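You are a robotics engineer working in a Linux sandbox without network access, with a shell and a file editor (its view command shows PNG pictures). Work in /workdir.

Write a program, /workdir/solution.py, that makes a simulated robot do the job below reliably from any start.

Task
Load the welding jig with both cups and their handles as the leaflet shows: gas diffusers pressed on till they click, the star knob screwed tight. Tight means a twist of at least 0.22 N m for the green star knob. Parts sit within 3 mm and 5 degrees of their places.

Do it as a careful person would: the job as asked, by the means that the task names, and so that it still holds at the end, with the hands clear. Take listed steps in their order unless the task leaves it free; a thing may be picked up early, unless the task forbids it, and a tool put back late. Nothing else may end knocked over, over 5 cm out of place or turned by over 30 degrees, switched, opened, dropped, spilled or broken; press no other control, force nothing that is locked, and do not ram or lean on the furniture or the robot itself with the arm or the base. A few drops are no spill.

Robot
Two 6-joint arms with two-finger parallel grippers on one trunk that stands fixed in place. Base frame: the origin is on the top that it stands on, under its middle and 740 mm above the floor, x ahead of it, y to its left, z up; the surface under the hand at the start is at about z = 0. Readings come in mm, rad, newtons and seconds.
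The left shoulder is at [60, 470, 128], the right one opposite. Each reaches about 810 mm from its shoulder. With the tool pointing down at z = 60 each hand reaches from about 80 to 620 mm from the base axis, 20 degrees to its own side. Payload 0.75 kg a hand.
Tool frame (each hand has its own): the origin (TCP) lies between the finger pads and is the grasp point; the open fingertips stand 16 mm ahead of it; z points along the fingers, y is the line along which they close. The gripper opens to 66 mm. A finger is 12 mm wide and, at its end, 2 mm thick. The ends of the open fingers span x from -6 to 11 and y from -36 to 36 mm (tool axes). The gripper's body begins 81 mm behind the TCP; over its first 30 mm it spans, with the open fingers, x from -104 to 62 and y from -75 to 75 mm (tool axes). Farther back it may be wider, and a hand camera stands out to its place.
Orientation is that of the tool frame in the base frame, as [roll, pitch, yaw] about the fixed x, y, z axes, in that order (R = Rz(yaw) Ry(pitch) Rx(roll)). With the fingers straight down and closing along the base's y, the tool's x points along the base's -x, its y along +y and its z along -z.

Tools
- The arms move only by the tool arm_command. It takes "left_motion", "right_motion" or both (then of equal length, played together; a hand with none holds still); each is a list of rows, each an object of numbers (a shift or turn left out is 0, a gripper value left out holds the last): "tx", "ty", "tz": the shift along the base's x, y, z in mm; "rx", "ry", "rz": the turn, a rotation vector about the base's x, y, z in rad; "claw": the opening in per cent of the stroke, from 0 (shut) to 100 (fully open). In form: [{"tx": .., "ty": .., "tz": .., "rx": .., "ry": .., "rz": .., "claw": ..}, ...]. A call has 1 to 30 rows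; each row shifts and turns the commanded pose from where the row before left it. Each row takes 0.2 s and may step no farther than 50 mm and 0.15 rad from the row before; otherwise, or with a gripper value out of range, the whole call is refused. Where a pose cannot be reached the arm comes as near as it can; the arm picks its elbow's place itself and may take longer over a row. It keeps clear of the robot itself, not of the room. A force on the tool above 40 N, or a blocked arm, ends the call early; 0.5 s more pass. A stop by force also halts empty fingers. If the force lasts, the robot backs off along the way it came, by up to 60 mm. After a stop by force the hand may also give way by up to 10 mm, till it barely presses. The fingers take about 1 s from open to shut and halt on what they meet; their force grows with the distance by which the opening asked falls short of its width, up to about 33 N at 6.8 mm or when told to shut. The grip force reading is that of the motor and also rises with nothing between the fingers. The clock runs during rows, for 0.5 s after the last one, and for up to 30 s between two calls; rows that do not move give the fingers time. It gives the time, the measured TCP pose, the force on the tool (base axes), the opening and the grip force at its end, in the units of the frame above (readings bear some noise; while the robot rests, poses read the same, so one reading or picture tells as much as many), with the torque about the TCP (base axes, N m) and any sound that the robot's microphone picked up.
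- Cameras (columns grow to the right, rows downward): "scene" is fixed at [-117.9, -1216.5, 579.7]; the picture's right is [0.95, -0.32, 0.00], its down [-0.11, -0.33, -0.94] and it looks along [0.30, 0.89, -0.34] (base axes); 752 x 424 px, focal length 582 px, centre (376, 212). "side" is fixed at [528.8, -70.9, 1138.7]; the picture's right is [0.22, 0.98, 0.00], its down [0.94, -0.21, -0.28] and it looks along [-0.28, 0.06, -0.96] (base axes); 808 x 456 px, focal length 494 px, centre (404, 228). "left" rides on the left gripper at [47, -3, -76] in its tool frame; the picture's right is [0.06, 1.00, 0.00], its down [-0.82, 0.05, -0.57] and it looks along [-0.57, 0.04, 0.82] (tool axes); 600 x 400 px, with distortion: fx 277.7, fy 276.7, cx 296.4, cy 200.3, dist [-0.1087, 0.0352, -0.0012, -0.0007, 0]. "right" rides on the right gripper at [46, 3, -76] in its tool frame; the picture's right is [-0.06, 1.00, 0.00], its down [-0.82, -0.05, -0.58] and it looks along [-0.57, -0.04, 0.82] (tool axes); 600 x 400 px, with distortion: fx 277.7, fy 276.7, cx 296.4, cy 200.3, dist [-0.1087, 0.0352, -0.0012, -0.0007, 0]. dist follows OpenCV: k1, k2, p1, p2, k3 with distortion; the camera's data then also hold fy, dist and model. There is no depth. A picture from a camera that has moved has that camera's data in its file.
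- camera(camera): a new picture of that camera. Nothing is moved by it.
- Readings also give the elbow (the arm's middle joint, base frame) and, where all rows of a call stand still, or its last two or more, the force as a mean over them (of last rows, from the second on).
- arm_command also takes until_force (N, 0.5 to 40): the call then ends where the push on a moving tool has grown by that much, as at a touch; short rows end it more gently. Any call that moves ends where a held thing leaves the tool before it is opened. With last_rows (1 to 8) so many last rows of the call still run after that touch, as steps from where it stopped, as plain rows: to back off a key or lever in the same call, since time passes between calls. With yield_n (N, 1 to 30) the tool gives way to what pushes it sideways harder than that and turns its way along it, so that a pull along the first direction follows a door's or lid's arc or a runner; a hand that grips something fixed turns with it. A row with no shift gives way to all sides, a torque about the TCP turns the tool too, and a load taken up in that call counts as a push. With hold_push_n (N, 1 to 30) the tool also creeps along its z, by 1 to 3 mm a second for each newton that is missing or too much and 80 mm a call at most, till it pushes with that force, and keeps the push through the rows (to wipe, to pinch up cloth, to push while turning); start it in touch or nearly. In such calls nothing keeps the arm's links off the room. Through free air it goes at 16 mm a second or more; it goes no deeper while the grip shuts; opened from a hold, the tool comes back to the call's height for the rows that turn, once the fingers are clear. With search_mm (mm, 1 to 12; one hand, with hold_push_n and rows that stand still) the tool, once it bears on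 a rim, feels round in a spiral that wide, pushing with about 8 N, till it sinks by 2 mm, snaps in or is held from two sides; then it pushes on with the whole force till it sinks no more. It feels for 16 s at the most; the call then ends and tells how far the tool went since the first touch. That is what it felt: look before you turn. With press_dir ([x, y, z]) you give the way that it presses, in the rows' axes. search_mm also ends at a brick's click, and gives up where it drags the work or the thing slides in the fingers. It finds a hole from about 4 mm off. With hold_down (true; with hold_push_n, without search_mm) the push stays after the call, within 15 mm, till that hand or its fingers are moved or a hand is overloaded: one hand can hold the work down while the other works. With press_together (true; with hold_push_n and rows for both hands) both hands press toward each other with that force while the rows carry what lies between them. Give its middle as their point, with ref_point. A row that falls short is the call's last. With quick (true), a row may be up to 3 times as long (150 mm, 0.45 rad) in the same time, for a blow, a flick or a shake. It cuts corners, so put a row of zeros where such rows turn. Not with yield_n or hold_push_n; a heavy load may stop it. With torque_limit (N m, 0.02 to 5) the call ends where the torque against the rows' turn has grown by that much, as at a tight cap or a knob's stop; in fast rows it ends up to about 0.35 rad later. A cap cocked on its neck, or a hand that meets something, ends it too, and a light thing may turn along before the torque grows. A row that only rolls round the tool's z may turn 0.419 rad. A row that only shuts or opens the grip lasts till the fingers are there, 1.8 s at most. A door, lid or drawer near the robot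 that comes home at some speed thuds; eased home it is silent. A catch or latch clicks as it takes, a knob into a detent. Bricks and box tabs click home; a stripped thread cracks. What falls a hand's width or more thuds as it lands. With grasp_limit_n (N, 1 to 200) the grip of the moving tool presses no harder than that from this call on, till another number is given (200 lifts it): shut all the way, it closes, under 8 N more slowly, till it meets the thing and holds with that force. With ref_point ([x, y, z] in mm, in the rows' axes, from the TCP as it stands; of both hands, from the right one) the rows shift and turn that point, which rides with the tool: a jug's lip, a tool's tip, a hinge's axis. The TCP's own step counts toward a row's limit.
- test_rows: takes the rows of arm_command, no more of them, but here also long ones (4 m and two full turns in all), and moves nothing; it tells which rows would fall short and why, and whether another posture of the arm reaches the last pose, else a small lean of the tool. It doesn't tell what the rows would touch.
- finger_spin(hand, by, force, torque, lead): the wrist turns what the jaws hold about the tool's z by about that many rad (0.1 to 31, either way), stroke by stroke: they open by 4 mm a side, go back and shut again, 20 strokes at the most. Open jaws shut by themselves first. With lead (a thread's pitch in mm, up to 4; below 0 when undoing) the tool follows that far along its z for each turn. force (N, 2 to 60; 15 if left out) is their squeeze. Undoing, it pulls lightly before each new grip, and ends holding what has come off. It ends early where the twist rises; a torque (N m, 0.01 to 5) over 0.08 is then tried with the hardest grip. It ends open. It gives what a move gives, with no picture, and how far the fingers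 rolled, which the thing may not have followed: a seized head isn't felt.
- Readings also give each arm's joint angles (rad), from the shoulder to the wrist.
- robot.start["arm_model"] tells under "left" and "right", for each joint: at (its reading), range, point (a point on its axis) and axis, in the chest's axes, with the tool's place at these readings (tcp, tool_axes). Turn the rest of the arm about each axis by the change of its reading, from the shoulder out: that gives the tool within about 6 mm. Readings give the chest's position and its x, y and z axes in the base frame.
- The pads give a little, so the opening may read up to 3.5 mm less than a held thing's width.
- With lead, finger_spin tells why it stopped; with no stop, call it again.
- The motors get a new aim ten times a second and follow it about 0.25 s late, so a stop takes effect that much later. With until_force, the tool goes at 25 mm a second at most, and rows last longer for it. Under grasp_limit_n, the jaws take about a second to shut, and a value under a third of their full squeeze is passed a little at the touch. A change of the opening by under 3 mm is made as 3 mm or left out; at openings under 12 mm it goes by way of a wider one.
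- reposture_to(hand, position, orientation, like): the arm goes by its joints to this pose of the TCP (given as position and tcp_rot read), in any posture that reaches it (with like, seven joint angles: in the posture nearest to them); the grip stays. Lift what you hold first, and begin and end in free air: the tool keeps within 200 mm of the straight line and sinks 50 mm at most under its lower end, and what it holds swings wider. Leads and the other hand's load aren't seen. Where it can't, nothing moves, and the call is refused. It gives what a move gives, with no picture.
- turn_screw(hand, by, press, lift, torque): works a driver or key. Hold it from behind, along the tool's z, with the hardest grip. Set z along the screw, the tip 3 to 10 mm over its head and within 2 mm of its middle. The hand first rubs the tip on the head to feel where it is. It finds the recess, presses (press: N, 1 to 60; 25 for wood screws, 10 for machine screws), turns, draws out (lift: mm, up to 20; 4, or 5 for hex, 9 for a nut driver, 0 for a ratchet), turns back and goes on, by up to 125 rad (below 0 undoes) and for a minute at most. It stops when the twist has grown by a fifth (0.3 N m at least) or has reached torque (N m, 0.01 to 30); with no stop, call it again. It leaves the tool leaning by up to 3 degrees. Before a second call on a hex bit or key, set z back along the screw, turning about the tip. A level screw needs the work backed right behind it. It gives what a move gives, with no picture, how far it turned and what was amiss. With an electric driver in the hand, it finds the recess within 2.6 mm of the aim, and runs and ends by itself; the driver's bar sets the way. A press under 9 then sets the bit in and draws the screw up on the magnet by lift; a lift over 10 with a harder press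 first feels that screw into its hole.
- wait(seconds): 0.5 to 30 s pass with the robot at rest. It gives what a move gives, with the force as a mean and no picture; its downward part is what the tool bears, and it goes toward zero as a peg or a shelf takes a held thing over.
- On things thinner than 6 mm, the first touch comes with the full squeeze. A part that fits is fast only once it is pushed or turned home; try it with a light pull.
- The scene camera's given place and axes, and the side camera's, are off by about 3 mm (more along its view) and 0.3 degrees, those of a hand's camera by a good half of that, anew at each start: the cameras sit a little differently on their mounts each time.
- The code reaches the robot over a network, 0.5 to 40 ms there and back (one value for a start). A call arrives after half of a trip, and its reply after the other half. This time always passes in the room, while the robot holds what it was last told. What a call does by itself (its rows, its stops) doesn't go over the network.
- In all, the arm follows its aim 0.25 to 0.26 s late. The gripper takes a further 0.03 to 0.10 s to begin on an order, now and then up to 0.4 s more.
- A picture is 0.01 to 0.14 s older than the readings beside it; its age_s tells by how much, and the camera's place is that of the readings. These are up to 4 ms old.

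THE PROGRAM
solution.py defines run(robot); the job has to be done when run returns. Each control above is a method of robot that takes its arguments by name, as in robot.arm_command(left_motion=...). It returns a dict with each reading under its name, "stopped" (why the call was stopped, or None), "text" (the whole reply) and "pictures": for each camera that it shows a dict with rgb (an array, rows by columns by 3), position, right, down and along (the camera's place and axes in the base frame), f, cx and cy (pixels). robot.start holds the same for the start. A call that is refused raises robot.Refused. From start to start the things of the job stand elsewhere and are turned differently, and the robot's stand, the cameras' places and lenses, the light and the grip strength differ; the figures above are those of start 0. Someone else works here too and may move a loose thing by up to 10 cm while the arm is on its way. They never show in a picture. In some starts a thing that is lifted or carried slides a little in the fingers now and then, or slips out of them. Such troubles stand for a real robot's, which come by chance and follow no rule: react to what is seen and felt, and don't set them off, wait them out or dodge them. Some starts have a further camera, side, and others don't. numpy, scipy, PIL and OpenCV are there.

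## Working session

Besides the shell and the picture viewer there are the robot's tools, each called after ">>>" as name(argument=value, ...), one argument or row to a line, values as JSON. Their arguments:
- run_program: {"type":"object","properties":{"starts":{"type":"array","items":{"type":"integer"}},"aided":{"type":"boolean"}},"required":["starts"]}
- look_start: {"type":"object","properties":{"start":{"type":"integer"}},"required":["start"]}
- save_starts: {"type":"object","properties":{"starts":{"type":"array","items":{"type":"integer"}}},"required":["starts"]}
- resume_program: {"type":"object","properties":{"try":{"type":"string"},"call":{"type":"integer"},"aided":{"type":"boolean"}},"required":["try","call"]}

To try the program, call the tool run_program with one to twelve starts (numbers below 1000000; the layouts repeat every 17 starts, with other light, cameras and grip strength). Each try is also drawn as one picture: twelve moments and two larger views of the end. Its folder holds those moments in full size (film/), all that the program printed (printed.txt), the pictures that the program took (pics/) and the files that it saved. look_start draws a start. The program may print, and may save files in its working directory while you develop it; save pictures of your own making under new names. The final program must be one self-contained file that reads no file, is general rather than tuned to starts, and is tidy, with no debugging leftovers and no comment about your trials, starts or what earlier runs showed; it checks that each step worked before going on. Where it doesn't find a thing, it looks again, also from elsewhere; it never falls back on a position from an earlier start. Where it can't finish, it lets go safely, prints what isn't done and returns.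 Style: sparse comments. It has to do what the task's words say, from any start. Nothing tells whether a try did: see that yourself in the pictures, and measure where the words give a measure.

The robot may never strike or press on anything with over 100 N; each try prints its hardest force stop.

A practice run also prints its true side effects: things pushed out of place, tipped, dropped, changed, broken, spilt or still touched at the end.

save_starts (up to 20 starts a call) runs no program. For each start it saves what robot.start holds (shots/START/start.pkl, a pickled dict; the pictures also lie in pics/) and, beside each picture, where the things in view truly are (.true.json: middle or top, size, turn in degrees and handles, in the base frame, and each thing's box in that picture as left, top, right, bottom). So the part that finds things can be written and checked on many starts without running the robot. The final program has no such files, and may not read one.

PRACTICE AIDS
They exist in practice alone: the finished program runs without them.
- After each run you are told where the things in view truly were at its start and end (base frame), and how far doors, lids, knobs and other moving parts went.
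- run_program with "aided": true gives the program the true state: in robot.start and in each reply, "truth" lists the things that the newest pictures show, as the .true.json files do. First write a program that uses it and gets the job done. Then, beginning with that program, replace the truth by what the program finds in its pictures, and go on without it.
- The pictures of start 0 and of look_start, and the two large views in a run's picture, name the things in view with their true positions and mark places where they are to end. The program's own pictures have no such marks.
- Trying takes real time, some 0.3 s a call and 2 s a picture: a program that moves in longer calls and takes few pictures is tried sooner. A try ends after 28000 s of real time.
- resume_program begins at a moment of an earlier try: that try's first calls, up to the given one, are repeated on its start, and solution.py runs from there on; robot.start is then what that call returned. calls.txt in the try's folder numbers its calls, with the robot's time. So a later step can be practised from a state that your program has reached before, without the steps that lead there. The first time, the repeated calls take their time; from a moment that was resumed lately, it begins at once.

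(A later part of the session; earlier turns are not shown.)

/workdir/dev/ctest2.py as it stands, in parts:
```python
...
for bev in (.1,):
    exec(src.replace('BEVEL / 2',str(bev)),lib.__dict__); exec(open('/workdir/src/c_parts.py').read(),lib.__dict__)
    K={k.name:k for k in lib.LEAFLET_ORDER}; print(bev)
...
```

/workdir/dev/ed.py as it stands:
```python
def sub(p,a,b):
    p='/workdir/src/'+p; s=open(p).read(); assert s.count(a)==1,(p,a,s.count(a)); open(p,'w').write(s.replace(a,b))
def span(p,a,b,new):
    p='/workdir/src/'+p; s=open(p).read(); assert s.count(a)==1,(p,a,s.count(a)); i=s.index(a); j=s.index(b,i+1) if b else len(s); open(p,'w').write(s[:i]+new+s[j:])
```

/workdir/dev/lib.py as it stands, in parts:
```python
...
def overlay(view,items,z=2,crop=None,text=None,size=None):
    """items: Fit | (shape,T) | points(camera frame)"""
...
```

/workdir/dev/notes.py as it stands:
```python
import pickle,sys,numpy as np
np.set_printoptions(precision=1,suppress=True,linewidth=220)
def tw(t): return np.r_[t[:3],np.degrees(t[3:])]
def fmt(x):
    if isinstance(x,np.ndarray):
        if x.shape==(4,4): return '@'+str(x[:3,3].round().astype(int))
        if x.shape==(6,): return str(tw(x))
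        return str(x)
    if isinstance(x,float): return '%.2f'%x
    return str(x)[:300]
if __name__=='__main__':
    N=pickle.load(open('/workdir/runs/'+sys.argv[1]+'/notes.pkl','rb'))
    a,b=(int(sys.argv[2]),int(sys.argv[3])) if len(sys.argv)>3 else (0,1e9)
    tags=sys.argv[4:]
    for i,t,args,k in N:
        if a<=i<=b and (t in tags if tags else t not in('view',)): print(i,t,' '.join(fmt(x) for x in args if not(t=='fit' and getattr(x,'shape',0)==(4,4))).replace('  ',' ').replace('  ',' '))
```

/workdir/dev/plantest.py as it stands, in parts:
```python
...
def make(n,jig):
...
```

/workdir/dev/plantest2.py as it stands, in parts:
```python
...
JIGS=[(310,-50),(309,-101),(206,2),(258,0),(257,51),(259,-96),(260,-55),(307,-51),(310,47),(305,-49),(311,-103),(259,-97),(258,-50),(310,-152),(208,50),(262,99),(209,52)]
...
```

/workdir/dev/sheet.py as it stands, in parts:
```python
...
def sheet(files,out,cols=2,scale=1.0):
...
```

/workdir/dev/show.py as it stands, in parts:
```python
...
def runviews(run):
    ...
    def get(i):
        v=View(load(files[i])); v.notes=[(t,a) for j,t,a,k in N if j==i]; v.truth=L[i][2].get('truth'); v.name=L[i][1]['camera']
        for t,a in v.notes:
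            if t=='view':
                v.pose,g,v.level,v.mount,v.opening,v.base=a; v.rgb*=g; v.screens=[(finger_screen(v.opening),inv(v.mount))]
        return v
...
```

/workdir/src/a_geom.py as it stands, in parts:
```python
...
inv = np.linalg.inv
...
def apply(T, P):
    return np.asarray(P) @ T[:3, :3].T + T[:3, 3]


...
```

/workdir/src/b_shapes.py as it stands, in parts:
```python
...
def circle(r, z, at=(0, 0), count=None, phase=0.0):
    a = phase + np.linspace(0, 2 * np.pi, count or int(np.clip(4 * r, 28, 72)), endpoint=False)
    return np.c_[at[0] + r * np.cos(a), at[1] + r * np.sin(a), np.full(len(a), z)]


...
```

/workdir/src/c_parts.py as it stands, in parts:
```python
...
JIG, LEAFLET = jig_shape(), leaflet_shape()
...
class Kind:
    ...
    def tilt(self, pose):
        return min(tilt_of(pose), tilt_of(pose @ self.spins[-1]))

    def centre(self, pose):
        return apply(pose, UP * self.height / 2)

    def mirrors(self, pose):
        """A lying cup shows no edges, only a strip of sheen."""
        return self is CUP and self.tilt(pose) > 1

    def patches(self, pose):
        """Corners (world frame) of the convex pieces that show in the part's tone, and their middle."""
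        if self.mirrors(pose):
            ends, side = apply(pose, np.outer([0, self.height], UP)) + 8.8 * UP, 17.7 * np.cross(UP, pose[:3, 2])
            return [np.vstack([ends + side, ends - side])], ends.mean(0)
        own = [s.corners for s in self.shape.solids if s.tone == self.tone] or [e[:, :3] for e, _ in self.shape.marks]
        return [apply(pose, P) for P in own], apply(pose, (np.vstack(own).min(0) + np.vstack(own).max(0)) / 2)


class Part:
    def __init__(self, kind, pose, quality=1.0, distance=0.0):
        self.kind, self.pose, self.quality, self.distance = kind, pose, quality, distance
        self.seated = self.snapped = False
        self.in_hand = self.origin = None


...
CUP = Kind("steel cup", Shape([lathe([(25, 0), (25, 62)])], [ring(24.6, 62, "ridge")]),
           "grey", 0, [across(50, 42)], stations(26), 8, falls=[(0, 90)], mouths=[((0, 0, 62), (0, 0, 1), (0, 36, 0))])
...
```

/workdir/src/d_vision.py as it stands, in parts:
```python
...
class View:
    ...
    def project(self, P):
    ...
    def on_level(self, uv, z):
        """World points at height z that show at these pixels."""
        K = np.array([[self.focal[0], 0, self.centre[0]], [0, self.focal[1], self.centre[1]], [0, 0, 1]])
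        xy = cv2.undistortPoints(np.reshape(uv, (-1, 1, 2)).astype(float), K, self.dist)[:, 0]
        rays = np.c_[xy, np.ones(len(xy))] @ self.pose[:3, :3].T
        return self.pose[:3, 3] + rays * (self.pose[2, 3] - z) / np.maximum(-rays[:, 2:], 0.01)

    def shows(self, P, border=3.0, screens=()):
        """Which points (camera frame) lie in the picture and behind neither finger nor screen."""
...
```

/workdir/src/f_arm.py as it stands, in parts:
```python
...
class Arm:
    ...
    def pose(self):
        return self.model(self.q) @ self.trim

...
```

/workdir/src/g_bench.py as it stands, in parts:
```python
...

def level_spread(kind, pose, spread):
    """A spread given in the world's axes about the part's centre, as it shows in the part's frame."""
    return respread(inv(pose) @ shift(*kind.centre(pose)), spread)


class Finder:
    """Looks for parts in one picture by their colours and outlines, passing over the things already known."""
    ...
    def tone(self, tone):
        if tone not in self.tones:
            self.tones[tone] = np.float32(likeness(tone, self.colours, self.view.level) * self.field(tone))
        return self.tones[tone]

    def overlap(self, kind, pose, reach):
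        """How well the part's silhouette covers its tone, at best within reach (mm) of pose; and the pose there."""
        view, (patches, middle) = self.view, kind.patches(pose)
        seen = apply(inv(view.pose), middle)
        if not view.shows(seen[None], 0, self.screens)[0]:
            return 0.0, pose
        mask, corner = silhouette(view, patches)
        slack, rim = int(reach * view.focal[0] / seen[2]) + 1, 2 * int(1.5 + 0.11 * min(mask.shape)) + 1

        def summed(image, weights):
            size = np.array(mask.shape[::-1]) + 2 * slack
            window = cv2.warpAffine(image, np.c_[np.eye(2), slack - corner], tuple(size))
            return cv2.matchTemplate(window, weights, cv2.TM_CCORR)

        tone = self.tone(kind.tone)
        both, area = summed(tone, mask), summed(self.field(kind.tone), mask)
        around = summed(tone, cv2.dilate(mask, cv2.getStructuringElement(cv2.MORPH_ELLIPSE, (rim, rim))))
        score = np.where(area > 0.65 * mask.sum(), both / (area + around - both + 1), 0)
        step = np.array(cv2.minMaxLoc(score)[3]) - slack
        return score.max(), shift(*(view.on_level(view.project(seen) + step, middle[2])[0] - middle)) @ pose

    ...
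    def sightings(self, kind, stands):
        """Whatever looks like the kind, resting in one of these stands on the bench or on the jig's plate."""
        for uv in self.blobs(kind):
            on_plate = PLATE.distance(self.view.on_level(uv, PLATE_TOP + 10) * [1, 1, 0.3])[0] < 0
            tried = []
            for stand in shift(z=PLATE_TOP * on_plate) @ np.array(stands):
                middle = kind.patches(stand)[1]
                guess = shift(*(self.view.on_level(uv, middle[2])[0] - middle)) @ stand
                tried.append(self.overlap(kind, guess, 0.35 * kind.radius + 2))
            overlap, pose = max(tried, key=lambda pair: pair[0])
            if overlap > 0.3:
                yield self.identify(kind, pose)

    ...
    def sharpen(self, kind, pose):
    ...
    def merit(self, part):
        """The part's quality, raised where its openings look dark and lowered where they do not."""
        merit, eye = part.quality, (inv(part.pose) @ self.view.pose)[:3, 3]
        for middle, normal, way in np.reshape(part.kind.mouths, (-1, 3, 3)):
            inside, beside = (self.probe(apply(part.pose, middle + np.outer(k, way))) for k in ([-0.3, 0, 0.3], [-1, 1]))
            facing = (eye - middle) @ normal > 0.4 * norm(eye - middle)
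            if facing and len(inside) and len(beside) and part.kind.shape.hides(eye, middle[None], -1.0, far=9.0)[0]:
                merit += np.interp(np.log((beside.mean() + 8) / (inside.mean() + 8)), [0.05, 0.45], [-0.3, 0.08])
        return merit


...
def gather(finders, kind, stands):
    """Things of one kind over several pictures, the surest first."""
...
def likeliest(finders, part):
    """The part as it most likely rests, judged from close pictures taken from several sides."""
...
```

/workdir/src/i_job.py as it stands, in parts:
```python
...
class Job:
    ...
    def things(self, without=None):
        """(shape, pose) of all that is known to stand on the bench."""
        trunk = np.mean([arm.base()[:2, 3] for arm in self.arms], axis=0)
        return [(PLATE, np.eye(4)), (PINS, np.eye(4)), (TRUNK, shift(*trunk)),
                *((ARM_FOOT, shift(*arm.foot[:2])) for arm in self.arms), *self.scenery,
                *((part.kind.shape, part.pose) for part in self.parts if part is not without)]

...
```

>>> run_program(
  starts=[3,17],
  aided=true,
)

```text
start 3: the program ran to its end; ended at 1001 s after 688 calls; force stops 3, the hardest at 46 N; side effects: none; picture: runs/024_start3/film.png
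truly, at the start (base frame, mm): copper nest middle [487.0, 350.0, 9.0], turned 32.0 degrees; blue handle block middle [385.0, 162.0, 23.0], turned -170.0 degrees; small steel cup middle [407.0, 504.0, 31.0], turned 118.0 degrees; small cup handle middle [300.0, 195.0, 6.0], turned 91.0 degrees; red pressure disc middle [210.0, 246.0, 16.0], turned 68.0 degrees; copper nest middle [377.0, 42.0, 9.0], turned 74.0 degrees; blue handle block middle [321.0, -193.0, 23.0], turned 142.0 degrees; small steel cup middle [266.0, -272.0, 31.0], turned 168.0 degrees; small cup handle middle [364.0, -318.0, 6.0], turned -80.0 degrees; red pressure disc middle [257.0, -400.0, 16.0], turned -100.0 degrees; grey clamp bar middle [113.0, 223.0, 6.0], turned 63.0 degrees; brass collar middle [369.0, 365.0, 6.0], turned -97.0 degrees; gas diffuser middle [451.0, 95.0, 27.0], turned 95.0 degrees; gas diffuser middle [424.0, -223.0, 27.0], turned -46.0 degrees; green star knob middle [495.0, -336.0, 12.0], turned 46.0 degrees; leaflet middle [619.0, -19.0, 133.0], turned -81.0 degrees
truly, at the end (base frame, mm): copper nest middle [487.0, 350.0, 9.0], turned 32.0 degrees; blue handle block middle [394.0, 330.0, 23.0], turned -21.0 degrees; small steel cup middle [356.0, 468.0, 25.0], turned 13.0 degrees; small cup handle middle [300.0, 195.0, 6.0], turned 91.0 degrees; red pressure disc middle [401.0, 419.0, 16.0], turned -130.0 degrees; copper nest middle [377.0, 42.0, 9.0], turned 74.0 degrees; blue handle block middle [321.0, -193.0, 23.0], turned 142.0 degrees; small steel cup middle [393.0, -457.0, 25.0], turned -4.0 degrees; small cup handle middle [313.0, -320.0, 6.0], turned -174.0 degrees; red pressure disc middle [114.0, 59.0, 16.0], turned 176.0 degrees; grey clamp bar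 middle [113.0, 223.0, 6.0], turned 63.0 degrees; brass collar middle [326.0, 365.0, 6.0], turned 34.0 degrees; gas diffuser middle [451.0, 95.0, 27.0], turned 95.0 degrees; gas diffuser middle [424.0, -223.0, 27.0], turned -46.0 degrees; green star knob middle [68.0, -200.0, 12.0], turned 179.0 degrees; espresso mug middle [615.0, 573.0, 31.0], turned 110.0 degrees
the steel cup lies otherwise than it seemed
the steel cup is not between the fingers
the right arm stopped: stopped in row 3 (right hand): the force on the tool passed its limit at 43 N (the readings are from after the stop); the commanded pose is now the measured one
the right arm stopped: stopped in row 3 (right hand): the force on the tool passed its limit at 43 N (the readings are from after the stop); the commanded pose is now the measured one
the right arm stopped: stopped in row 3 (right hand): the force on the tool passed its limit at 46 N (the readings are from after the stop); the commanded pose is now the measured one
NO MOVE steel cup
upright red pressure disc 0
upright red pressure disc 1
upright green star knob 0
upright green star knob 0
upright brass collar 0
upright cup handle 1
upright blue handle block 1
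Not seated: 2 x copper nest, 2 x blue handle block, 2 x gas diffuser, 2 x steel cup, 2 x cup handle, 2 x red pressure disc, 1 x grey clamp bar, 1 x brass collar, 1 x green star knob
The star knob is not tight.

start 17: the program ran to its end; ended at 988 s after 755 calls; force stops 0; side effects: none; picture: runs/024_start17/film.png
truly, at the start (base frame, mm): copper nest middle [162.0, 162.0, 9.0], turned 32.0 degrees; blue handle block middle [462.0, 143.0, 23.0], turned 159.0 degrees; small steel cup middle [285.0, 236.0, 31.0], turned 16.0 degrees; small cup handle middle [392.0, 301.0, 6.0], turned 47.0 degrees; red pressure disc middle [478.0, 313.0, 16.0], turned -73.0 degrees; copper nest middle [361.0, -269.0, 9.0], turned 174.0 degrees; blue handle block middle [357.0, -357.0, 23.0], turned -50.0 degrees; small steel cup middle [288.0, -368.0, 31.0], turned 104.0 degrees; small cup handle middle [462.0, -286.0, 6.0], turned -111.0 degrees; red pressure disc middle [497.0, -354.0, 16.0], turned 99.0 degrees; grey clamp bar middle [447.0, 11.0, 6.0], turned -135.0 degrees; brass collar middle [265.0, 147.0, 6.0], turned -109.0 degrees; gas diffuser middle [215.0, 385.0, 27.0], turned -49.0 degrees; gas diffuser middle [169.0, -290.0, 27.0], turned -10.0 degrees; green star knob middle [439.0, -176.0, 12.0], turned 177.0 degrees; leaflet middle [653.0, -69.0, 133.0], turned -88.0 degrees
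truly, at the end (base frame, mm): copper nest middle [162.0, 162.0, 9.0], turned 32.0 degrees; blue handle block middle [429.0, 427.0, 23.0], turned 0.0 degrees; small steel cup middle [145.0, 30.0, 31.0], turned 55.0 degrees; small cup handle middle [392.0, 301.0, 6.0], turned 47.0 degrees; red pressure disc middle [104.0, -162.0, 16.0], turned 162.0 degrees; copper nest middle [361.0, -269.0, 9.0], turned 174.0 degrees; blue handle block middle [357.0, -357.0, 23.0], turned -50.0 degrees; small steel cup middle [445.0, -465.0, 31.0], turned -21.0 degrees; small cup handle middle [328.0, -469.0, 6.0], turned -143.0 degrees; red pressure disc middle [174.0, -210.0, 25.0], turned -135.0 degrees; grey clamp bar middle [447.0, 11.0, 6.0], turned -135.0 degrees; brass collar middle [63.0, -92.0, 6.0], turned -103.0 degrees; gas diffuser middle [215.0, 385.0, 27.0], turned -49.0 degrees; gas diffuser middle [169.0, -290.0, 27.0], turned -10.0 degrees; green star knob middle [261.0, -328.0, 12.0], turned -28.0 degrees
the steel cup lies otherwise than it seemed
upright steel cup 2
upright steel cup 1
upright red pressure disc 1
GAVE UP the right arm stopped: out of reach
upright green star knob 0
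upright green star knob 0
upright brass collar 1
upright cup handle 1
upright blue handle block 1
Not seated: 2 x copper nest, 2 x blue handle block, 2 x gas diffuser, 2 x steel cup, 2 x cup handle, 2 x red pressure disc, 1 x grey clamp bar, 1 x brass collar, 1 x green star knob
The star knob is not tight.
```

```bash
cd /workdir/dev && export OMP_NUM_THREADS=1; python3 notes.py 024_start3 56 2000 seen trouble move likeliest | sed 's/np.float64//g' | cut -c1-210; python3 notes.py 024_start17 56 2000 seen trouble move likeliest | cut -c1-210
```

```text
69 trouble TIPPED steel cup 1.57 [-1. 0. 0.] [0. 1.]
78 seen steel cup 0.85294557 @[ 136 -486 25] 1.57
86 likeliest steel cup 4 [(1.78, 0.55, -1.0, 0.0, 0.0, 0.0, 1.0), (1.77, 0.55, -1.0, 0.0, 0.0, -0.0, -1.0), (1.77, 0.56, -1.0, 0.0, 0.0, 0.1, 1.0), (1.77, 0.56, -1.0, 0.0, 0.0, -0.1, -1.0), (1.76, 0.59, -1.0, 0
98 move steel cup right 6.54 False @[-8 0 46] @[ 150 -488 25] @[ -43 -240 0]
101 trouble the steel cup lies otherwise than it seemed
116 move steel cup right 6.54 False @[-8 0 46] @[ 148 -466 25] @[ -43 -240 0]
121 trouble the steel cup is not between the fingers
131 seen steel cup 0.85466665 @[ 138 -486 25] 1.57
137 likeliest steel cup 3 [(1.36, 0.57, -1.0, 0.0, 0.0, 1.0, -0.1), (1.34, 0.55, -1.0, 0.0, 0.0, 1.0, -0.1), (1.28, 0.53, -1.0, 0.0, 0.0, 1.0, 0.1), (1.26, 0.55, -1.0, 0.0, 0.0, 0.0, 1.0), (1.26, 0.55, -1.0, 0.
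148 move steel cup right 10.51 False @[ 5 0 49] @[ 111 -443 25] @[-147 60 0]
154 trouble the right arm stopped: stopped in row 3 (right hand): the force on the tool passed its limit at 43 N (the readings are from after the stop); the commanded pose is now the measured one
163 seen steel cup 0.7859905 @[ 137 -485 25] 1.57
171 likeliest steel cup 4 [(1.81, 0.59, -1.0, 0.0, 0.0, 1.0, -0.1), (1.78, 0.56, -1.0, 0.0, 0.0, 0.1, 1.0), (1.78, 0.55, -1.0, 0.0, 0.0, 0.0, 1.0), (1.78, 0.55, -1.0, 0.0, 0.0, -0.0, -1.0), (1.78, 0.56, -1.0, 0
182 move steel cup right 10.51 False @[ 5 0 49] @[ 110 -440 25] @[-147 60 0]
188 trouble the right arm stopped: stopped in row 3 (right hand): the force on the tool passed its limit at 43 N (the readings are from after the stop); the commanded pose is now the measured one
197 seen steel cup 0.7864727 @[ 133 -488 25] 1.57
203 likeliest steel cup 3 [(1.34, 0.56, -1.0, 0.0, 0.0, 1.0, -0.1), (1.33, 0.55, -1.0, 0.0, 0.0, 1.0, -0.0), (1.29, 0.52, -1.0, 0.0, 0.0, 1.0, 0.1), (1.25, 0.55, -1.0, 0.0, 0.0, 0.0, 1.0), (1.25, 0.55, -1.0, 0.
214 move steel cup right 10.51 False @[ 5 0 49] @[ 106 -442 25] @[-147 60 0]
220 trouble the right arm stopped: stopped in row 3 (right hand): the force on the tool passed its limit at 46 N (the readings are from after the stop); the commanded pose is now the measured one
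229 seen steel cup 0.7941085 @[ 131 -487 25] 1.57
235 likeliest steel cup 3 [(1.35, 0.56, -1.0, 0.0, 0.0, 1.0, -0.2), (1.33, 0.55, -1.0, 0.0, 0.0, 1.0, -0.1), (1.25, 0.55, -1.0, 0.0, 0.0, -0.1, -1.0), (1.25, 0.55, -1.0, 0.0, 0.0, 0.1, 1.0), (1.24, 0.56, -1.0, 
235 move steel cup left 3.51 False @[-7 0 47] @[147 504 0] @[158 441 37]
250 trouble TIPPED steel cup 1.57 [-1. 0. 0.] [-0.3 1. ]
259 seen steel cup 0.6189574 @[275 208 25] 1.57
263 likeliest steel cup 2 [(0.88, 0.71, -1.0, 0.0, 0.0, 1.0, 0.1), (0.87, 0.69, -1.0, 0.0, 0.0, 1.0, 0.2), (0.78, 0.58, -1.0, 0.0, 0.0, 0.9, 0.3), (0.76, 0.52, -1.0, 0.0, 0.0, 0.8, 0.6), (0.73, 0.56, -1.0, 0.0,
266 move red pressure disc left 3.61 False @[ 4 0 35] @[-51 246 0] @[166 457 37]
282 trouble TIPPED red pressure disc 1.57 [1. 0. 0.] [0.5 0.9]
291 seen red pressure disc 0.93 @[140 419 0] 0.00
293 trouble UPRIGHT
293 move red pressure disc right 3.54 False @[-8 0 31] @[ -2 -400 0] @[ 0 -342 37]
310 trouble TIPPED red pressure disc 1.57 [-1. 0. 0.] [-0.7 0.7]
319 seen red pressure disc 0.85 @[ -6 -342 25] 1.57
326 likeliest red pressure disc 3 [(2.44, 0.88, -1.0, 0.0, 0.0, -0.7, 0.7), (2.38, 0.82, -1.0, 0.0, -0.0, -0.7, 0.7), (2.33, 0.89, -1.0, -0.0, 0.0, -0.7, 0.7), (1.96, 0.79, -1.0, 0.0, -0.0, 0.7, -0.7), (1.89, 0
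345 move red pressure disc right 6.55 False @[ 4 0 35] @[ -4 -343 25] @[-147 60 0]
422 trouble UPRIGHT
422 move green star knob right 1.60 False @[ 8 0 24] @[ 236 -336 0] @[ 218 -335 17]
437 trouble TIPPED green star knob 0.70 [0.6 0. 0.8] [-0.5 -0.5]
446 seen green star knob 1.26 @[ 219 -334 0] 0.00
448 trouble UPRIGHT
449 move green star knob right 1.66 False @[ 1 0 28] @[ 219 -334 1] @[-193 -197 17]
464 trouble TIPPED green star knob 0.70 [0.6 0. 0.8] [-0.2 0.6]
473 seen green star knob 1.19 @[-194 -199 24] 3.14
480 likeliest green star knob 3 [(2.54, 0.91, 0.0, 0.0, 1.0, -0.0, -0.0), (2.54, 0.91, 0.0, 0.0, 1.0, 0.0, -0.0), (0.96, 0.49, -0.0, 0.0, -1.0, 0.0, -0.0), (0.93, 0.48, 0.0, 0.0, -1.0, 0.0, -0.0), (0.93, 0.46, 
503 trouble UPRIGHT
503 move brass collar left 3.61 False @[-8 0 15] @[109 366 0] @[ 58 355 23]
519 trouble TIPPED brass collar 1.57 [-1. 0. 0.] [-0.7 -0.7]
528 seen brass collar 1.03 @[ 66 365 0] 0.00
530 trouble UPRIGHT
530 move cup handle right 8.41 False @[-4 0 22] @[ 105 -319 0] @[ 8 -287 26]
547 trouble TIPPED cup handle 1.57 [-1. 0. -0.] [ 0.9 -0.5]
556 seen cup handle 0.99 @[ 8 -288 14] 1.57
566 likeliest cup handle 4 [(2.39, 0.84, -1.0, 0.0, -0.0, 0.9, -0.5), (2.39, 0.84, -1.0, -0.0, 0.0, -0.9, 0.5), (2.32, 0.84, -1.0, -0.0, 0.0, -0.9, 0.5), (2.31, 0.84, -1.0, 0.0, -0.0, 0.9, -0.5), (2.23, 0.84, -
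595 move cup handle right 8.35 False @[-9 0 18] @[ 18 -294 14] @[ 53 -320 0]
613 trouble UPRIGHT
615 move blue handle block left 3.56 False @[ 0 -4 24] @[125 162 0] @[-31 232 25]
629 trouble TIPPED blue handle block 1.57 [ 0. -1. 0.] [-0.9 -0.5]
638 seen blue handle block 1.09 @[-68 212 13] 1.57
644 likeliest blue handle block 3 [(2.88, 0.93, -0.0, -1.0, -0.0, -0.9, -0.5), (2.86, 0.93, -0.0, -1.0, 0.0, -0.9, -0.5), (2.85, 0.94, -0.0, -1.0, -0.0, -0.9, -0.5), (2.07, 0.92, -0.0, 1.0, 0.0, 0.9, 0.5), (2.0
668 move blue handle block left 7.03 False @[ 0 -4 24] @[-29 234 13] @[134 330 0]
686 trouble UPRIGHT
70 trouble TIPPED steel cup 1.57 [-1. 0. 0.] [0. 1.]
79 seen steel cup 0.58156806 @[ 59 495 25] 1.57
85 likeliest steel cup 3 [(1.49, 0.56, -1.0, 0.0, 0.0, 0.0, 1.0), (1.45, 0.55, -1.0, 0.0, 0.0, 0.1, 1.0), (1.44, 0.55, -1.0, 0.0, 0.0, -0.1, 1.0), (1.33, 0.56, -1.0, 0.0, 0.0, -0.0, -1.0), (1.29, 0.55, -1.0, 0.
95 move steel cup left 6.66 False @[-8 0 44] @[ 70 498 25] @[-162 80 0]
97 trouble the steel cup lies otherwise than it seemed
110 move steel cup left 6.65 False @[-8 0 44] @[ 66 479 25] @[-162 80 0]
142 trouble UPRIGHT
142 move steel cup right 6.31 False @[-8 0 44] @[ -22 -317 0] @[ 87 -448 37]
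155 trouble TIPPED steel cup 1.57 [-1. 0. 0.] [-0.3 1. ]
164 seen steel cup 0.8696869 @[ 179 -724 25] 1.57
170 likeliest steel cup 3 [(0.95, 0.41, -1.0, 0.0, 0.0, 0.1, 1.0), (0.94, 0.47, -1.0, 0.0, 0.0, 1.0, 0.1), (0.79, 0.39, -1.0, 0.0, 0.0, 0.9, 0.4), (0.75, 0.35, -1.0, 0.0, 0.0, 0.6, 0.8), (0.75, 0.35, -1.0, 0.0,
170 seen steel cup 0.8598105 @[ 82 -431 25] 1.57
176 likeliest steel cup 3 [(1.38, 0.58, -1.0, 0.0, 0.0, -0.3, 1.0), (1.38, 0.58, -1.0, 0.0, 0.0, 0.3, -1.0), (1.36, 0.57, -1.0, 0.0, 0.0, -0.2, 1.0), (1.36, 0.57, -1.0, 0.0, 0.0, 0.2, -1.0), (1.34, 0.59, -1.0, 
184 move steel cup right 10.65 False @[ 5 0 49] @[ 84 -424 25] @[ 135 -417 0]
200 trouble UPRIGHT
200 move red pressure disc left 3.46 False @[ 2 0 36] @[168 363 0] @[ 8 431 37]
215 trouble TIPPED red pressure disc 1.57 [1. 0. 0.] [0.5 0.9]
224 seen red pressure disc 0.59 @[ 12 428 25] 1.57
232 likeliest red pressure disc 4 [(3.16, 0.91, -1.0, -0.0, 0.0, 0.5, 0.9), (3.05, 0.89, -1.0, 0.0, -0.0, 0.5, 0.9), (3.03, 0.85, -1.0, -0.0, 0.0, 0.5, 0.9), (2.45, 0.84, -1.0, 0.0, 0.0, -0.5, -0.9), (2.4, 0.8,
240 move red pressure disc left 6.48 False @[ 4 0 35] @[ 13 431 25] @[-206 -111 0]
265 trouble UPRIGHT
267 move red pressure disc right 3.55 False @[ 4 0 35] @[ 188 -304 0] @[-122 -172 37]
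283 trouble TIPPED red pressure disc 1.57 [1. 0. 0.] [-0.7 0.7]
288 move green star knob right 1.69 False @[ 8 0 24] @[ 129 -126 0] @[-194 -5 17]
305 trouble TIPPED green star knob 0.70 [0.6 0. 0.8] [-0.5 -0.5]
314 seen green star knob 1.04 @[-194 0 24] 3.14
318 likeliest green star knob 2 [(1.73, 0.88, -0.0, -0.0, 1.0, 0.0, 0.0), (1.72, 0.88, -0.0, 0.0, 1.0, 0.0, 0.0), (1.72, 0.88, -0.0, 0.0, 1.0, 0.0, 0.0), (1.02, 0.55, -0.0, -0.0, -1.0, 0.0, 0.0), (1.0, 0.54, 0.
381 trouble UPRIGHT
433 move green star knob right 1.57 False @[-1 0 28] @[-192 -3 1] @[ -49 -277 17]
448 trouble TIPPED green star knob 0.70 [0.6 0. 0.8] [-0.2 0.6]
457 seen green star knob 0.98 @[ -46 -279 24] 3.14
464 likeliest green star knob 3 [(2.63, 0.88, 0.0, 0.0, 1.0, -0.0, -0.0), (2.63, 0.88, -0.0, 0.0, 1.0, 0.0, -0.0), (0.91, 0.45, 0.0, 0.0, -1.0, -0.0, -0.0), (0.91, 0.43, 0.0, 0.0, -1.0, -0.0, 0.0), (0.91, 0.33,
466 trouble UPRIGHT
466 move brass collar left 3.61 False @[-8 0 15] @[-45 196 0] @[ 16 258 23]
483 trouble TIPPED brass collar 1.57 [-1. 0. 0.] [-0.7 -0.7]
492 seen brass collar 0.91 @[ 6 249 11] 1.57
498 likeliest brass collar 3 [(2.45, 0.88, -1.0, -0.0, -0.0, -0.7, -0.7), (2.42, 0.87, -1.0, 0.0, 0.0, 0.8, 0.7), (2.3, 0.84, -1.0, -0.0, 0.0, 0.8, 0.6), (2.22, 0.82, -1.0, 0.0, -0.0, -0.8, -0.7), (2.1, 0.74, -
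522 move brass collar left 9.71 False @[-10 0 18] @[ 15 258 11] @[-247 -42 0]
631 trouble UPRIGHT
631 move cup handle right 4.08 False @[ 3 0 19] @[ 152 -236 0] @[ 167 -230 26]
646 trouble TIPPED cup handle 1.57 [ 1. 0. -0.] [-0.5 -0.9]
656 seen cup handle 1.17 @[ 167 -230 14] 1.57
665 likeliest cup handle 4 [(2.53, 0.89, 1.0, -0.0, -0.0, -0.5, -0.9), (2.53, 0.89, 1.0, 0.0, 0.0, 0.5, 0.9), (2.03, 0.61, 1.0, -0.0, -0.0, 0.4, 0.9), (2.01, 0.61, 1.0, -0.0, -0.0, 0.5, 0.9), (1.99, 0.61, 1.0, 
684 move cup handle right 9.36 False @[ 9 0 15] @[ 167 -230 14] @[ 15 -419 0]
702 trouble UPRIGHT
702 move blue handle block left 3.63 False @[ 0 -4 24] @[152 193 0] @[131 468 25]
715 trouble TIPPED blue handle block 1.57 [ 0. -1. 0.] [-0.9 -0.5]
725 seen blue handle block 1.20 @[131 466 15] 1.57
734 likeliest blue handle block 4 [(3.44, 0.92, -0.0, -1.0, 0.0, -0.9, -0.5), (3.37, 0.92, -0.0, -1.0, 0.0, -0.9, -0.5), (3.25, 0.92, -0.0, -1.0, -0.0, -0.9, -0.5), (2.89, 0.87, -0.0, 1.0, 0.0, -0.9, -0.5), (2.
736 move blue handle block left 7.05 False @[ 0 -4 24] @[132 468 13] @[119 477 0]
753 trouble UPRIGHT
```

```bash
cd /workdir/dev && export OMP_NUM_THREADS=1 && cat > crop.py <<'EOF'
from show import *
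ims=[]
for a in sys.argv[1:]:
    if 'start' in a: idx,get,L,N=runviews(a); continue
    if ',' in a: P=np.array([float(x) for x in a.strip('@').split(',')]); continue
    for i in [j for j in idx if int(a.split('-')[0])<=j<=int(a.split('-')[-1])]:
        v=get(i); c=apply(inv(v.pose),P); uv=v.project(c); r=65*v.focal[0]/c[2]
        if v.shows(c[None])[0]: ims.append(overlay(v,[],crop=(*(uv-r),*(uv+r)),size=310,text=str(i)))
sheet(ims,'/workdir/pics/s.png',5)
EOF
python3 crop.py 024_start3 @140,-458,25 70-101 024_start17 @62,510,25 71-97 @84,-400,25 156-176
```

```text
(no output)
```

View /workdir/pics/s.png

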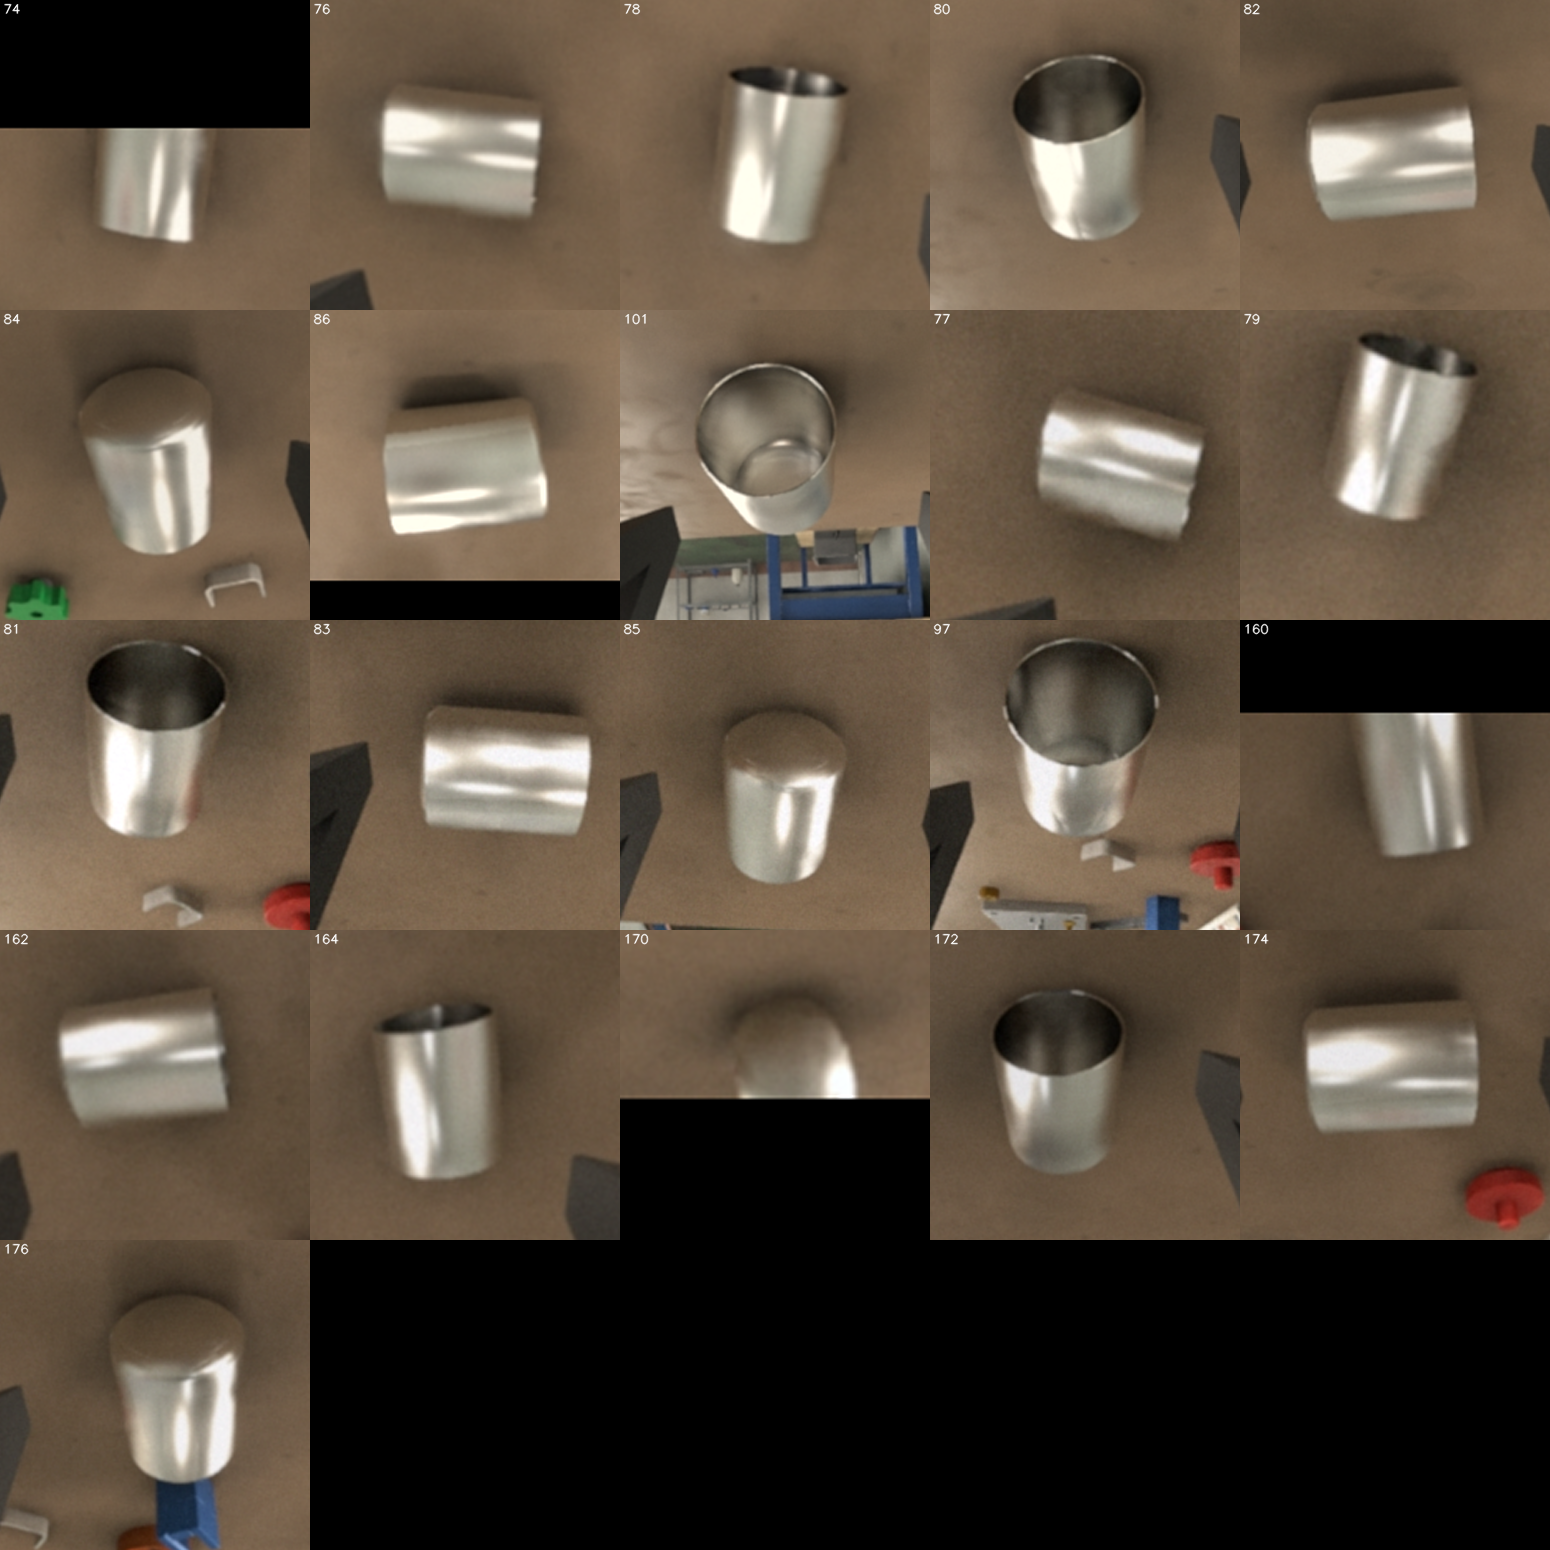

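```bash
cd /workdir/dev && export OMP_NUM_THREADS=1 && python3 - <<'EOF'
from ed import *
span('c_parts.py','    def mirrors(self','class Part:','''    def mirrors(self, pose):
        """A lying cup shows no edges to rely on, only its sheen."""
        return self is CUP and self.tilt(pose) > 1

    def patches(self, pose, eye):
        """Corners (world frame) of the convex pieces that show in the part's tone."""
        if not self.mirrors(pose):
            own = [s.corners for s in self.shape.solids if s.tone == self.tone]
            return [apply(pose, P) for P in own or [e[:, :3] for e, _ in self.shape.marks]]
        foot, rim = (apply(pose, circle(self.radius, z, count=36)) for z in (0, self.height))
        normals, to_eye = (foot - pose[:3, 3]) / self.radius, eye - (foot + rim) / 2
        facing = (normals * to_eye).sum(1)
        skyward = np.flatnonzero((facing > 0) & (2 * facing * normals[:, 2] > to_eye[:, 2]))
        mouth = [rim] if (eye - rim[0]) @ pose[:3, 2] > 0 or not len(skyward) else []
        return mouth + [np.vstack([(ends[k] + ends[[k - 1, (k + 1) % 36]]) / 2 for ends in (foot, rim)]) for k in skyward]


''')
sub('g_bench.py','''        view, (patches, middle) = self.view, kind.patches(pose)
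        seen =''','''        view, patches = self.view, kind.patches(pose, self.view.pose[:3, 3])
        middle = middle_of(patches)
        seen =''')
sub('g_bench.py','''                middle = kind.patches(stand)[1]
''','''                middle = middle_of(kind.patches(stand, self.view.pose[:3, 3] - self.view.on_level(uv, 0)[0]))
''')
sub('g_bench.py','''def level_spread(''','''def middle_of(patches):
    return (np.vstack(patches).min(0) + np.vstack(patches).max(0)) / 2


def level_spread(''')
sub('g_bench.py','''        for middle, normal, way in np.reshape(part.kind.mouths, (-1, 3, 3)):
''','''        lit = part.kind is CUP and not CUP.mirrors(part.pose)
        for middle, normal, way in np.reshape(() if lit else part.kind.mouths, (-1, 3, 3)):
''')
EOF
cat > lying.py <<'EOF'
from show import *
from plantest import make
from plantest2 import JIGS
import lib
def d(tag,*a):
    if tag=='likeliest': print('   ',str(a[2][:6])[:260])
lib.dbg=d
ims=[]
for run,a,b,c in [('024_start3',70,78,101),('024_start3',122,131,137),('024_start3',155,163,171),('024_start3',250,259,263),('024_start17',71,79,97),('024_start17',156,164,170),('024_start17',156,164,176)]:
    idx,get,L,N=runviews(run); n=int(run.split('start')[1])%17; job=make(n,JIGS[n]); job.parts=[p for p in job.parts if p.kind is not CUP]; job.scenery=[(LEAFLET,job.leaflet)]
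    F=[Finder(get(i),job.things()) for i in idx if a<=i<=b]; t=time.time()
    G=gather(F,CUP,CUP.stands+CUP.falls); print(run,a,[(round(float(p.quality),2),CUP.centre(p.pose).round().tolist(),p.pose[:2,2].round(1).tolist()) for p in G],round(time.time()-t))
    F=[Finder(get(i),job.things()) for i in idx if (170 if c==176 else b)<i<=c]
    if not G: continue
    p=likeliest(F[:4] if c==101 else F[:3] if c==97 else F,G[0]); print('    ->',p.quality,CUP.centre(p.pose),[CUP.centre(f.sharpen(CUP,p.pose).pose).round(1).tolist()[:2] for f in F])
    for f in F:
        s=f.sharpen(CUP,p.pose)
        ims.append(overlay(f.view,[apply(inv(f.view.pose),np.vstack(CUP.patches(s.pose,f.view.pose[:3,3])))],crop='auto',size=220,text='%.2f %.2f'%(s.quality,f.merit(s))))
sheet(ims,'/workdir/pics/s.png',7)
EOF
python3 lying.py
```

```text
024_start3 70 [(0.93, [138.0, -456.0, 25.0], [0.0, 1.0]), (0.69, [246.0, -727.0, 25.0], [-0.3, 1.0]), (0.52, [166.0, -970.0, 25.0], [-0.2, 1.0]), (0.51, [148.0, -690.0, 25.0], [1.0, -0.0])] 3
    [(2.25, 0.62, -1.0, 0.0, 0.0, 0.0, 1.0), (2.23, 0.64, -1.0, 0.0, 0.0, 0.1, 1.0), (2.2, 0.6, -1.0, 0.0, 0.0, -0.1, 1.0), (2.04, 0.59, -1.0, 0.0, 0.0, 0.3, 0.9), (1.98, 0.53, -1.0, 0.0, 0.0, -0.3, 0.9), (1.88, 0.63, -1.0, 0.0, 0.0, -0.0, -1.0)]
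    -> 0.6211924 [ 143.65 -458.24   25.  ] [[139.6, -456.5], [143.7, -458.2], [137.1, -458.0], [144.8, -456.9], [143.3, -452.2]]
024_start3 122 [(0.94, [139.0, -457.0, 25.0], [0.0, 1.0]), (0.7, [251.0, -726.0, 25.0], [-0.3, 1.0]), (0.51, [152.0, -690.0, 25.0], [1.0, -0.0]), (0.51, [170.0, -973.0, 25.0], [-0.2, 1.0])] 3
    [(1.63, 0.64, -1.0, 0.0, 0.0, 0.1, 1.0), (1.63, 0.64, -1.0, 0.0, 0.0, 0.1, 1.0), (1.58, 0.59, -1.0, 0.0, 0.0, -0.1, 1.0), (1.58, 0.59, -1.0, 0.0, 0.0, 0.3, 0.9), (1.49, 0.52, -1.0, 0.0, 0.0, -0.4, 0.9), (1.35, 0.49, -1.0, 0.0, 0.0, 0.6, 0.8)]
    -> 0.64487326 [ 142.53 -459.06   25.  ] [[140.6, -456.8], [143.5, -459.1], [137.3, -459.4]]
024_start3 155 [(0.88, [139.0, -457.0, 25.0], [0.0, 1.0]), (0.68, [238.0, -759.0, 25.0], [-0.0, -1.0]), (0.51, [177.0, -993.0, 25.0], [-0.2, 1.0]), (0.51, [115.0, -688.0, 25.0], [-0.0, -1.0])] 2
    [(2.22, 0.64, -1.0, 0.0, 0.0, 0.1, 1.0), (2.18, 0.59, -1.0, 0.0, 0.0, -0.1, 1.0), (2.17, 0.64, -1.0, 0.0, 0.0, 0.2, 1.0), (2.04, 0.58, -1.0, 0.0, 0.0, 0.3, 0.9), (1.96, 0.52, -1.0, 0.0, 0.0, -0.3, 0.9), (1.88, 0.64, -1.0, 0.0, 0.0, -0.0, -1.0)]
    -> 0.6383784 [ 142.29 -458.61   25.  ] [[138.9, -457.0], [142.3, -458.6], [136.5, -457.6], [145.4, -457.5]]
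024_start3 250 [(0.76, [159.0, 486.0, 25.0], [0.2, -1.0]), (0.74, [362.0, 561.0, 31.0], [-0.0, -0.0]), (0.53, [387.0, 565.0, 25.0], [0.2, -1.0]), (0.3, [356.0, 591.0, 25.0], [0.8, -0.6])] 2
    [(0.0, 0.0, 0.0, -0.0, 1.0, 0.0, -0.0), (0.0, 0.0, -1.0, 0.0, 0.0, 1.0, -0.2), (0.0, 0.0, -1.0, 0.0, 0.0, 1.0, 0.1), (0.0, 0.0, -1.0, 0.0, 0.0, 0.9, 0.3), (0.0, 0.0, -1.0, 0.0, 0.0, 0.8, 0.6), (0.0, 0.0, -1.0, 0.0, 0.0, 0.7, 0.7)]
    -> 0.0 [158.75 486.24  31.  ] [[158.7, 486.2], [158.7, 486.2]]
024_start17 71 [(0.72, [61.0, 526.0, 25.0], [-0.1, -1.0]), (0.61, [312.0, 716.0, 25.0], [-0.9, -0.4]), (0.59, [394.0, 563.0, 25.0], [0.1, -1.0]), (0.54, [358.0, 563.0, 31.0], [-0.0, -0.0])] 1
    [(1.73, 0.65, -1.0, 0.0, 0.0, -0.0, 1.0), (1.72, 0.64, -1.0, 0.0, 0.0, 0.1, 1.0), (1.68, 0.65, -1.0, 0.0, 0.0, -0.1, 1.0), (1.58, 0.58, -1.0, 0.0, 0.0, 0.3, 0.9), (1.44, 0.52, -1.0, 0.0, 0.0, -0.3, 0.9), (1.37, 0.48, -1.0, 0.0, 0.0, 0.6, 0.8)]
    -> 0.6507569 [ 61.56 527.    25.  ] [[58.7, 527.8], [61.6, 527.0], [55.7, 523.4], [59.2, 528.9]]
024_start17 156 [(0.92, [74.0, -402.0, 25.0], [0.3, -1.0]), (0.84, [177.0, -680.0, 25.0], [0.1, -1.0]), (0.51, [94.0, -894.0, 25.0], [1.0, -0.0]), (0.42, [-172.0, 107.0, 25.0], [-0.2, 1.0])] 2
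    [(0.34, 0.34, -1.0, 0.0, 0.0, 1.0, 0.2), (0.32, 0.32, -1.0, 0.0, 0.0, -0.9, -0.3), (0.26, 0.26, -1.0, 0.0, 0.0, -0.8, -0.6), (0.24, 0.24, -1.0, 0.0, 0.0, 1.0, -0.1), (0.0, 0.0, -0.0, 0.0, 1.0, 0.0, 0.0), (0.0, 0.0, -1.0, 0.0, 0.0, 1.0, 0.1)]
    -> 0.343509 [  81.67 -431.09   25.  ] [[81.7, -431.1], [81.7, -431.1], [84.2, -438.0]]
024_start17 156 [(0.92, [74.0, -402.0, 25.0], [0.3, -1.0]), (0.84, [177.0, -680.0, 25.0], [0.1, -1.0]), (0.51, [94.0, -894.0, 25.0], [1.0, -0.0]), (0.42, [-172.0, 107.0, 25.0], [-0.2, 1.0])] 2
    [(1.81, 0.67, -1.0, 0.0, 0.0, -0.2, 1.0), (1.71, 0.64, -1.0, 0.0, 0.0, -0.3, 0.9), (1.7, 0.68, -1.0, 0.0, 0.0, -0.2, 1.0), (1.61, 0.62, -1.0, 0.0, 0.0, 0.1, 1.0), (1.5, 0.53, -1.0, 0.0, 0.0, -0.6, 0.8), (1.42, 0.61, -1.0, 0.0, 0.0, 0.4, -0.9)]
    -> 0.67292005 [  77.02 -403.19   25.  ] [[72.6, -403.0], [77.0, -403.2], [79.7, -409.5]]
```

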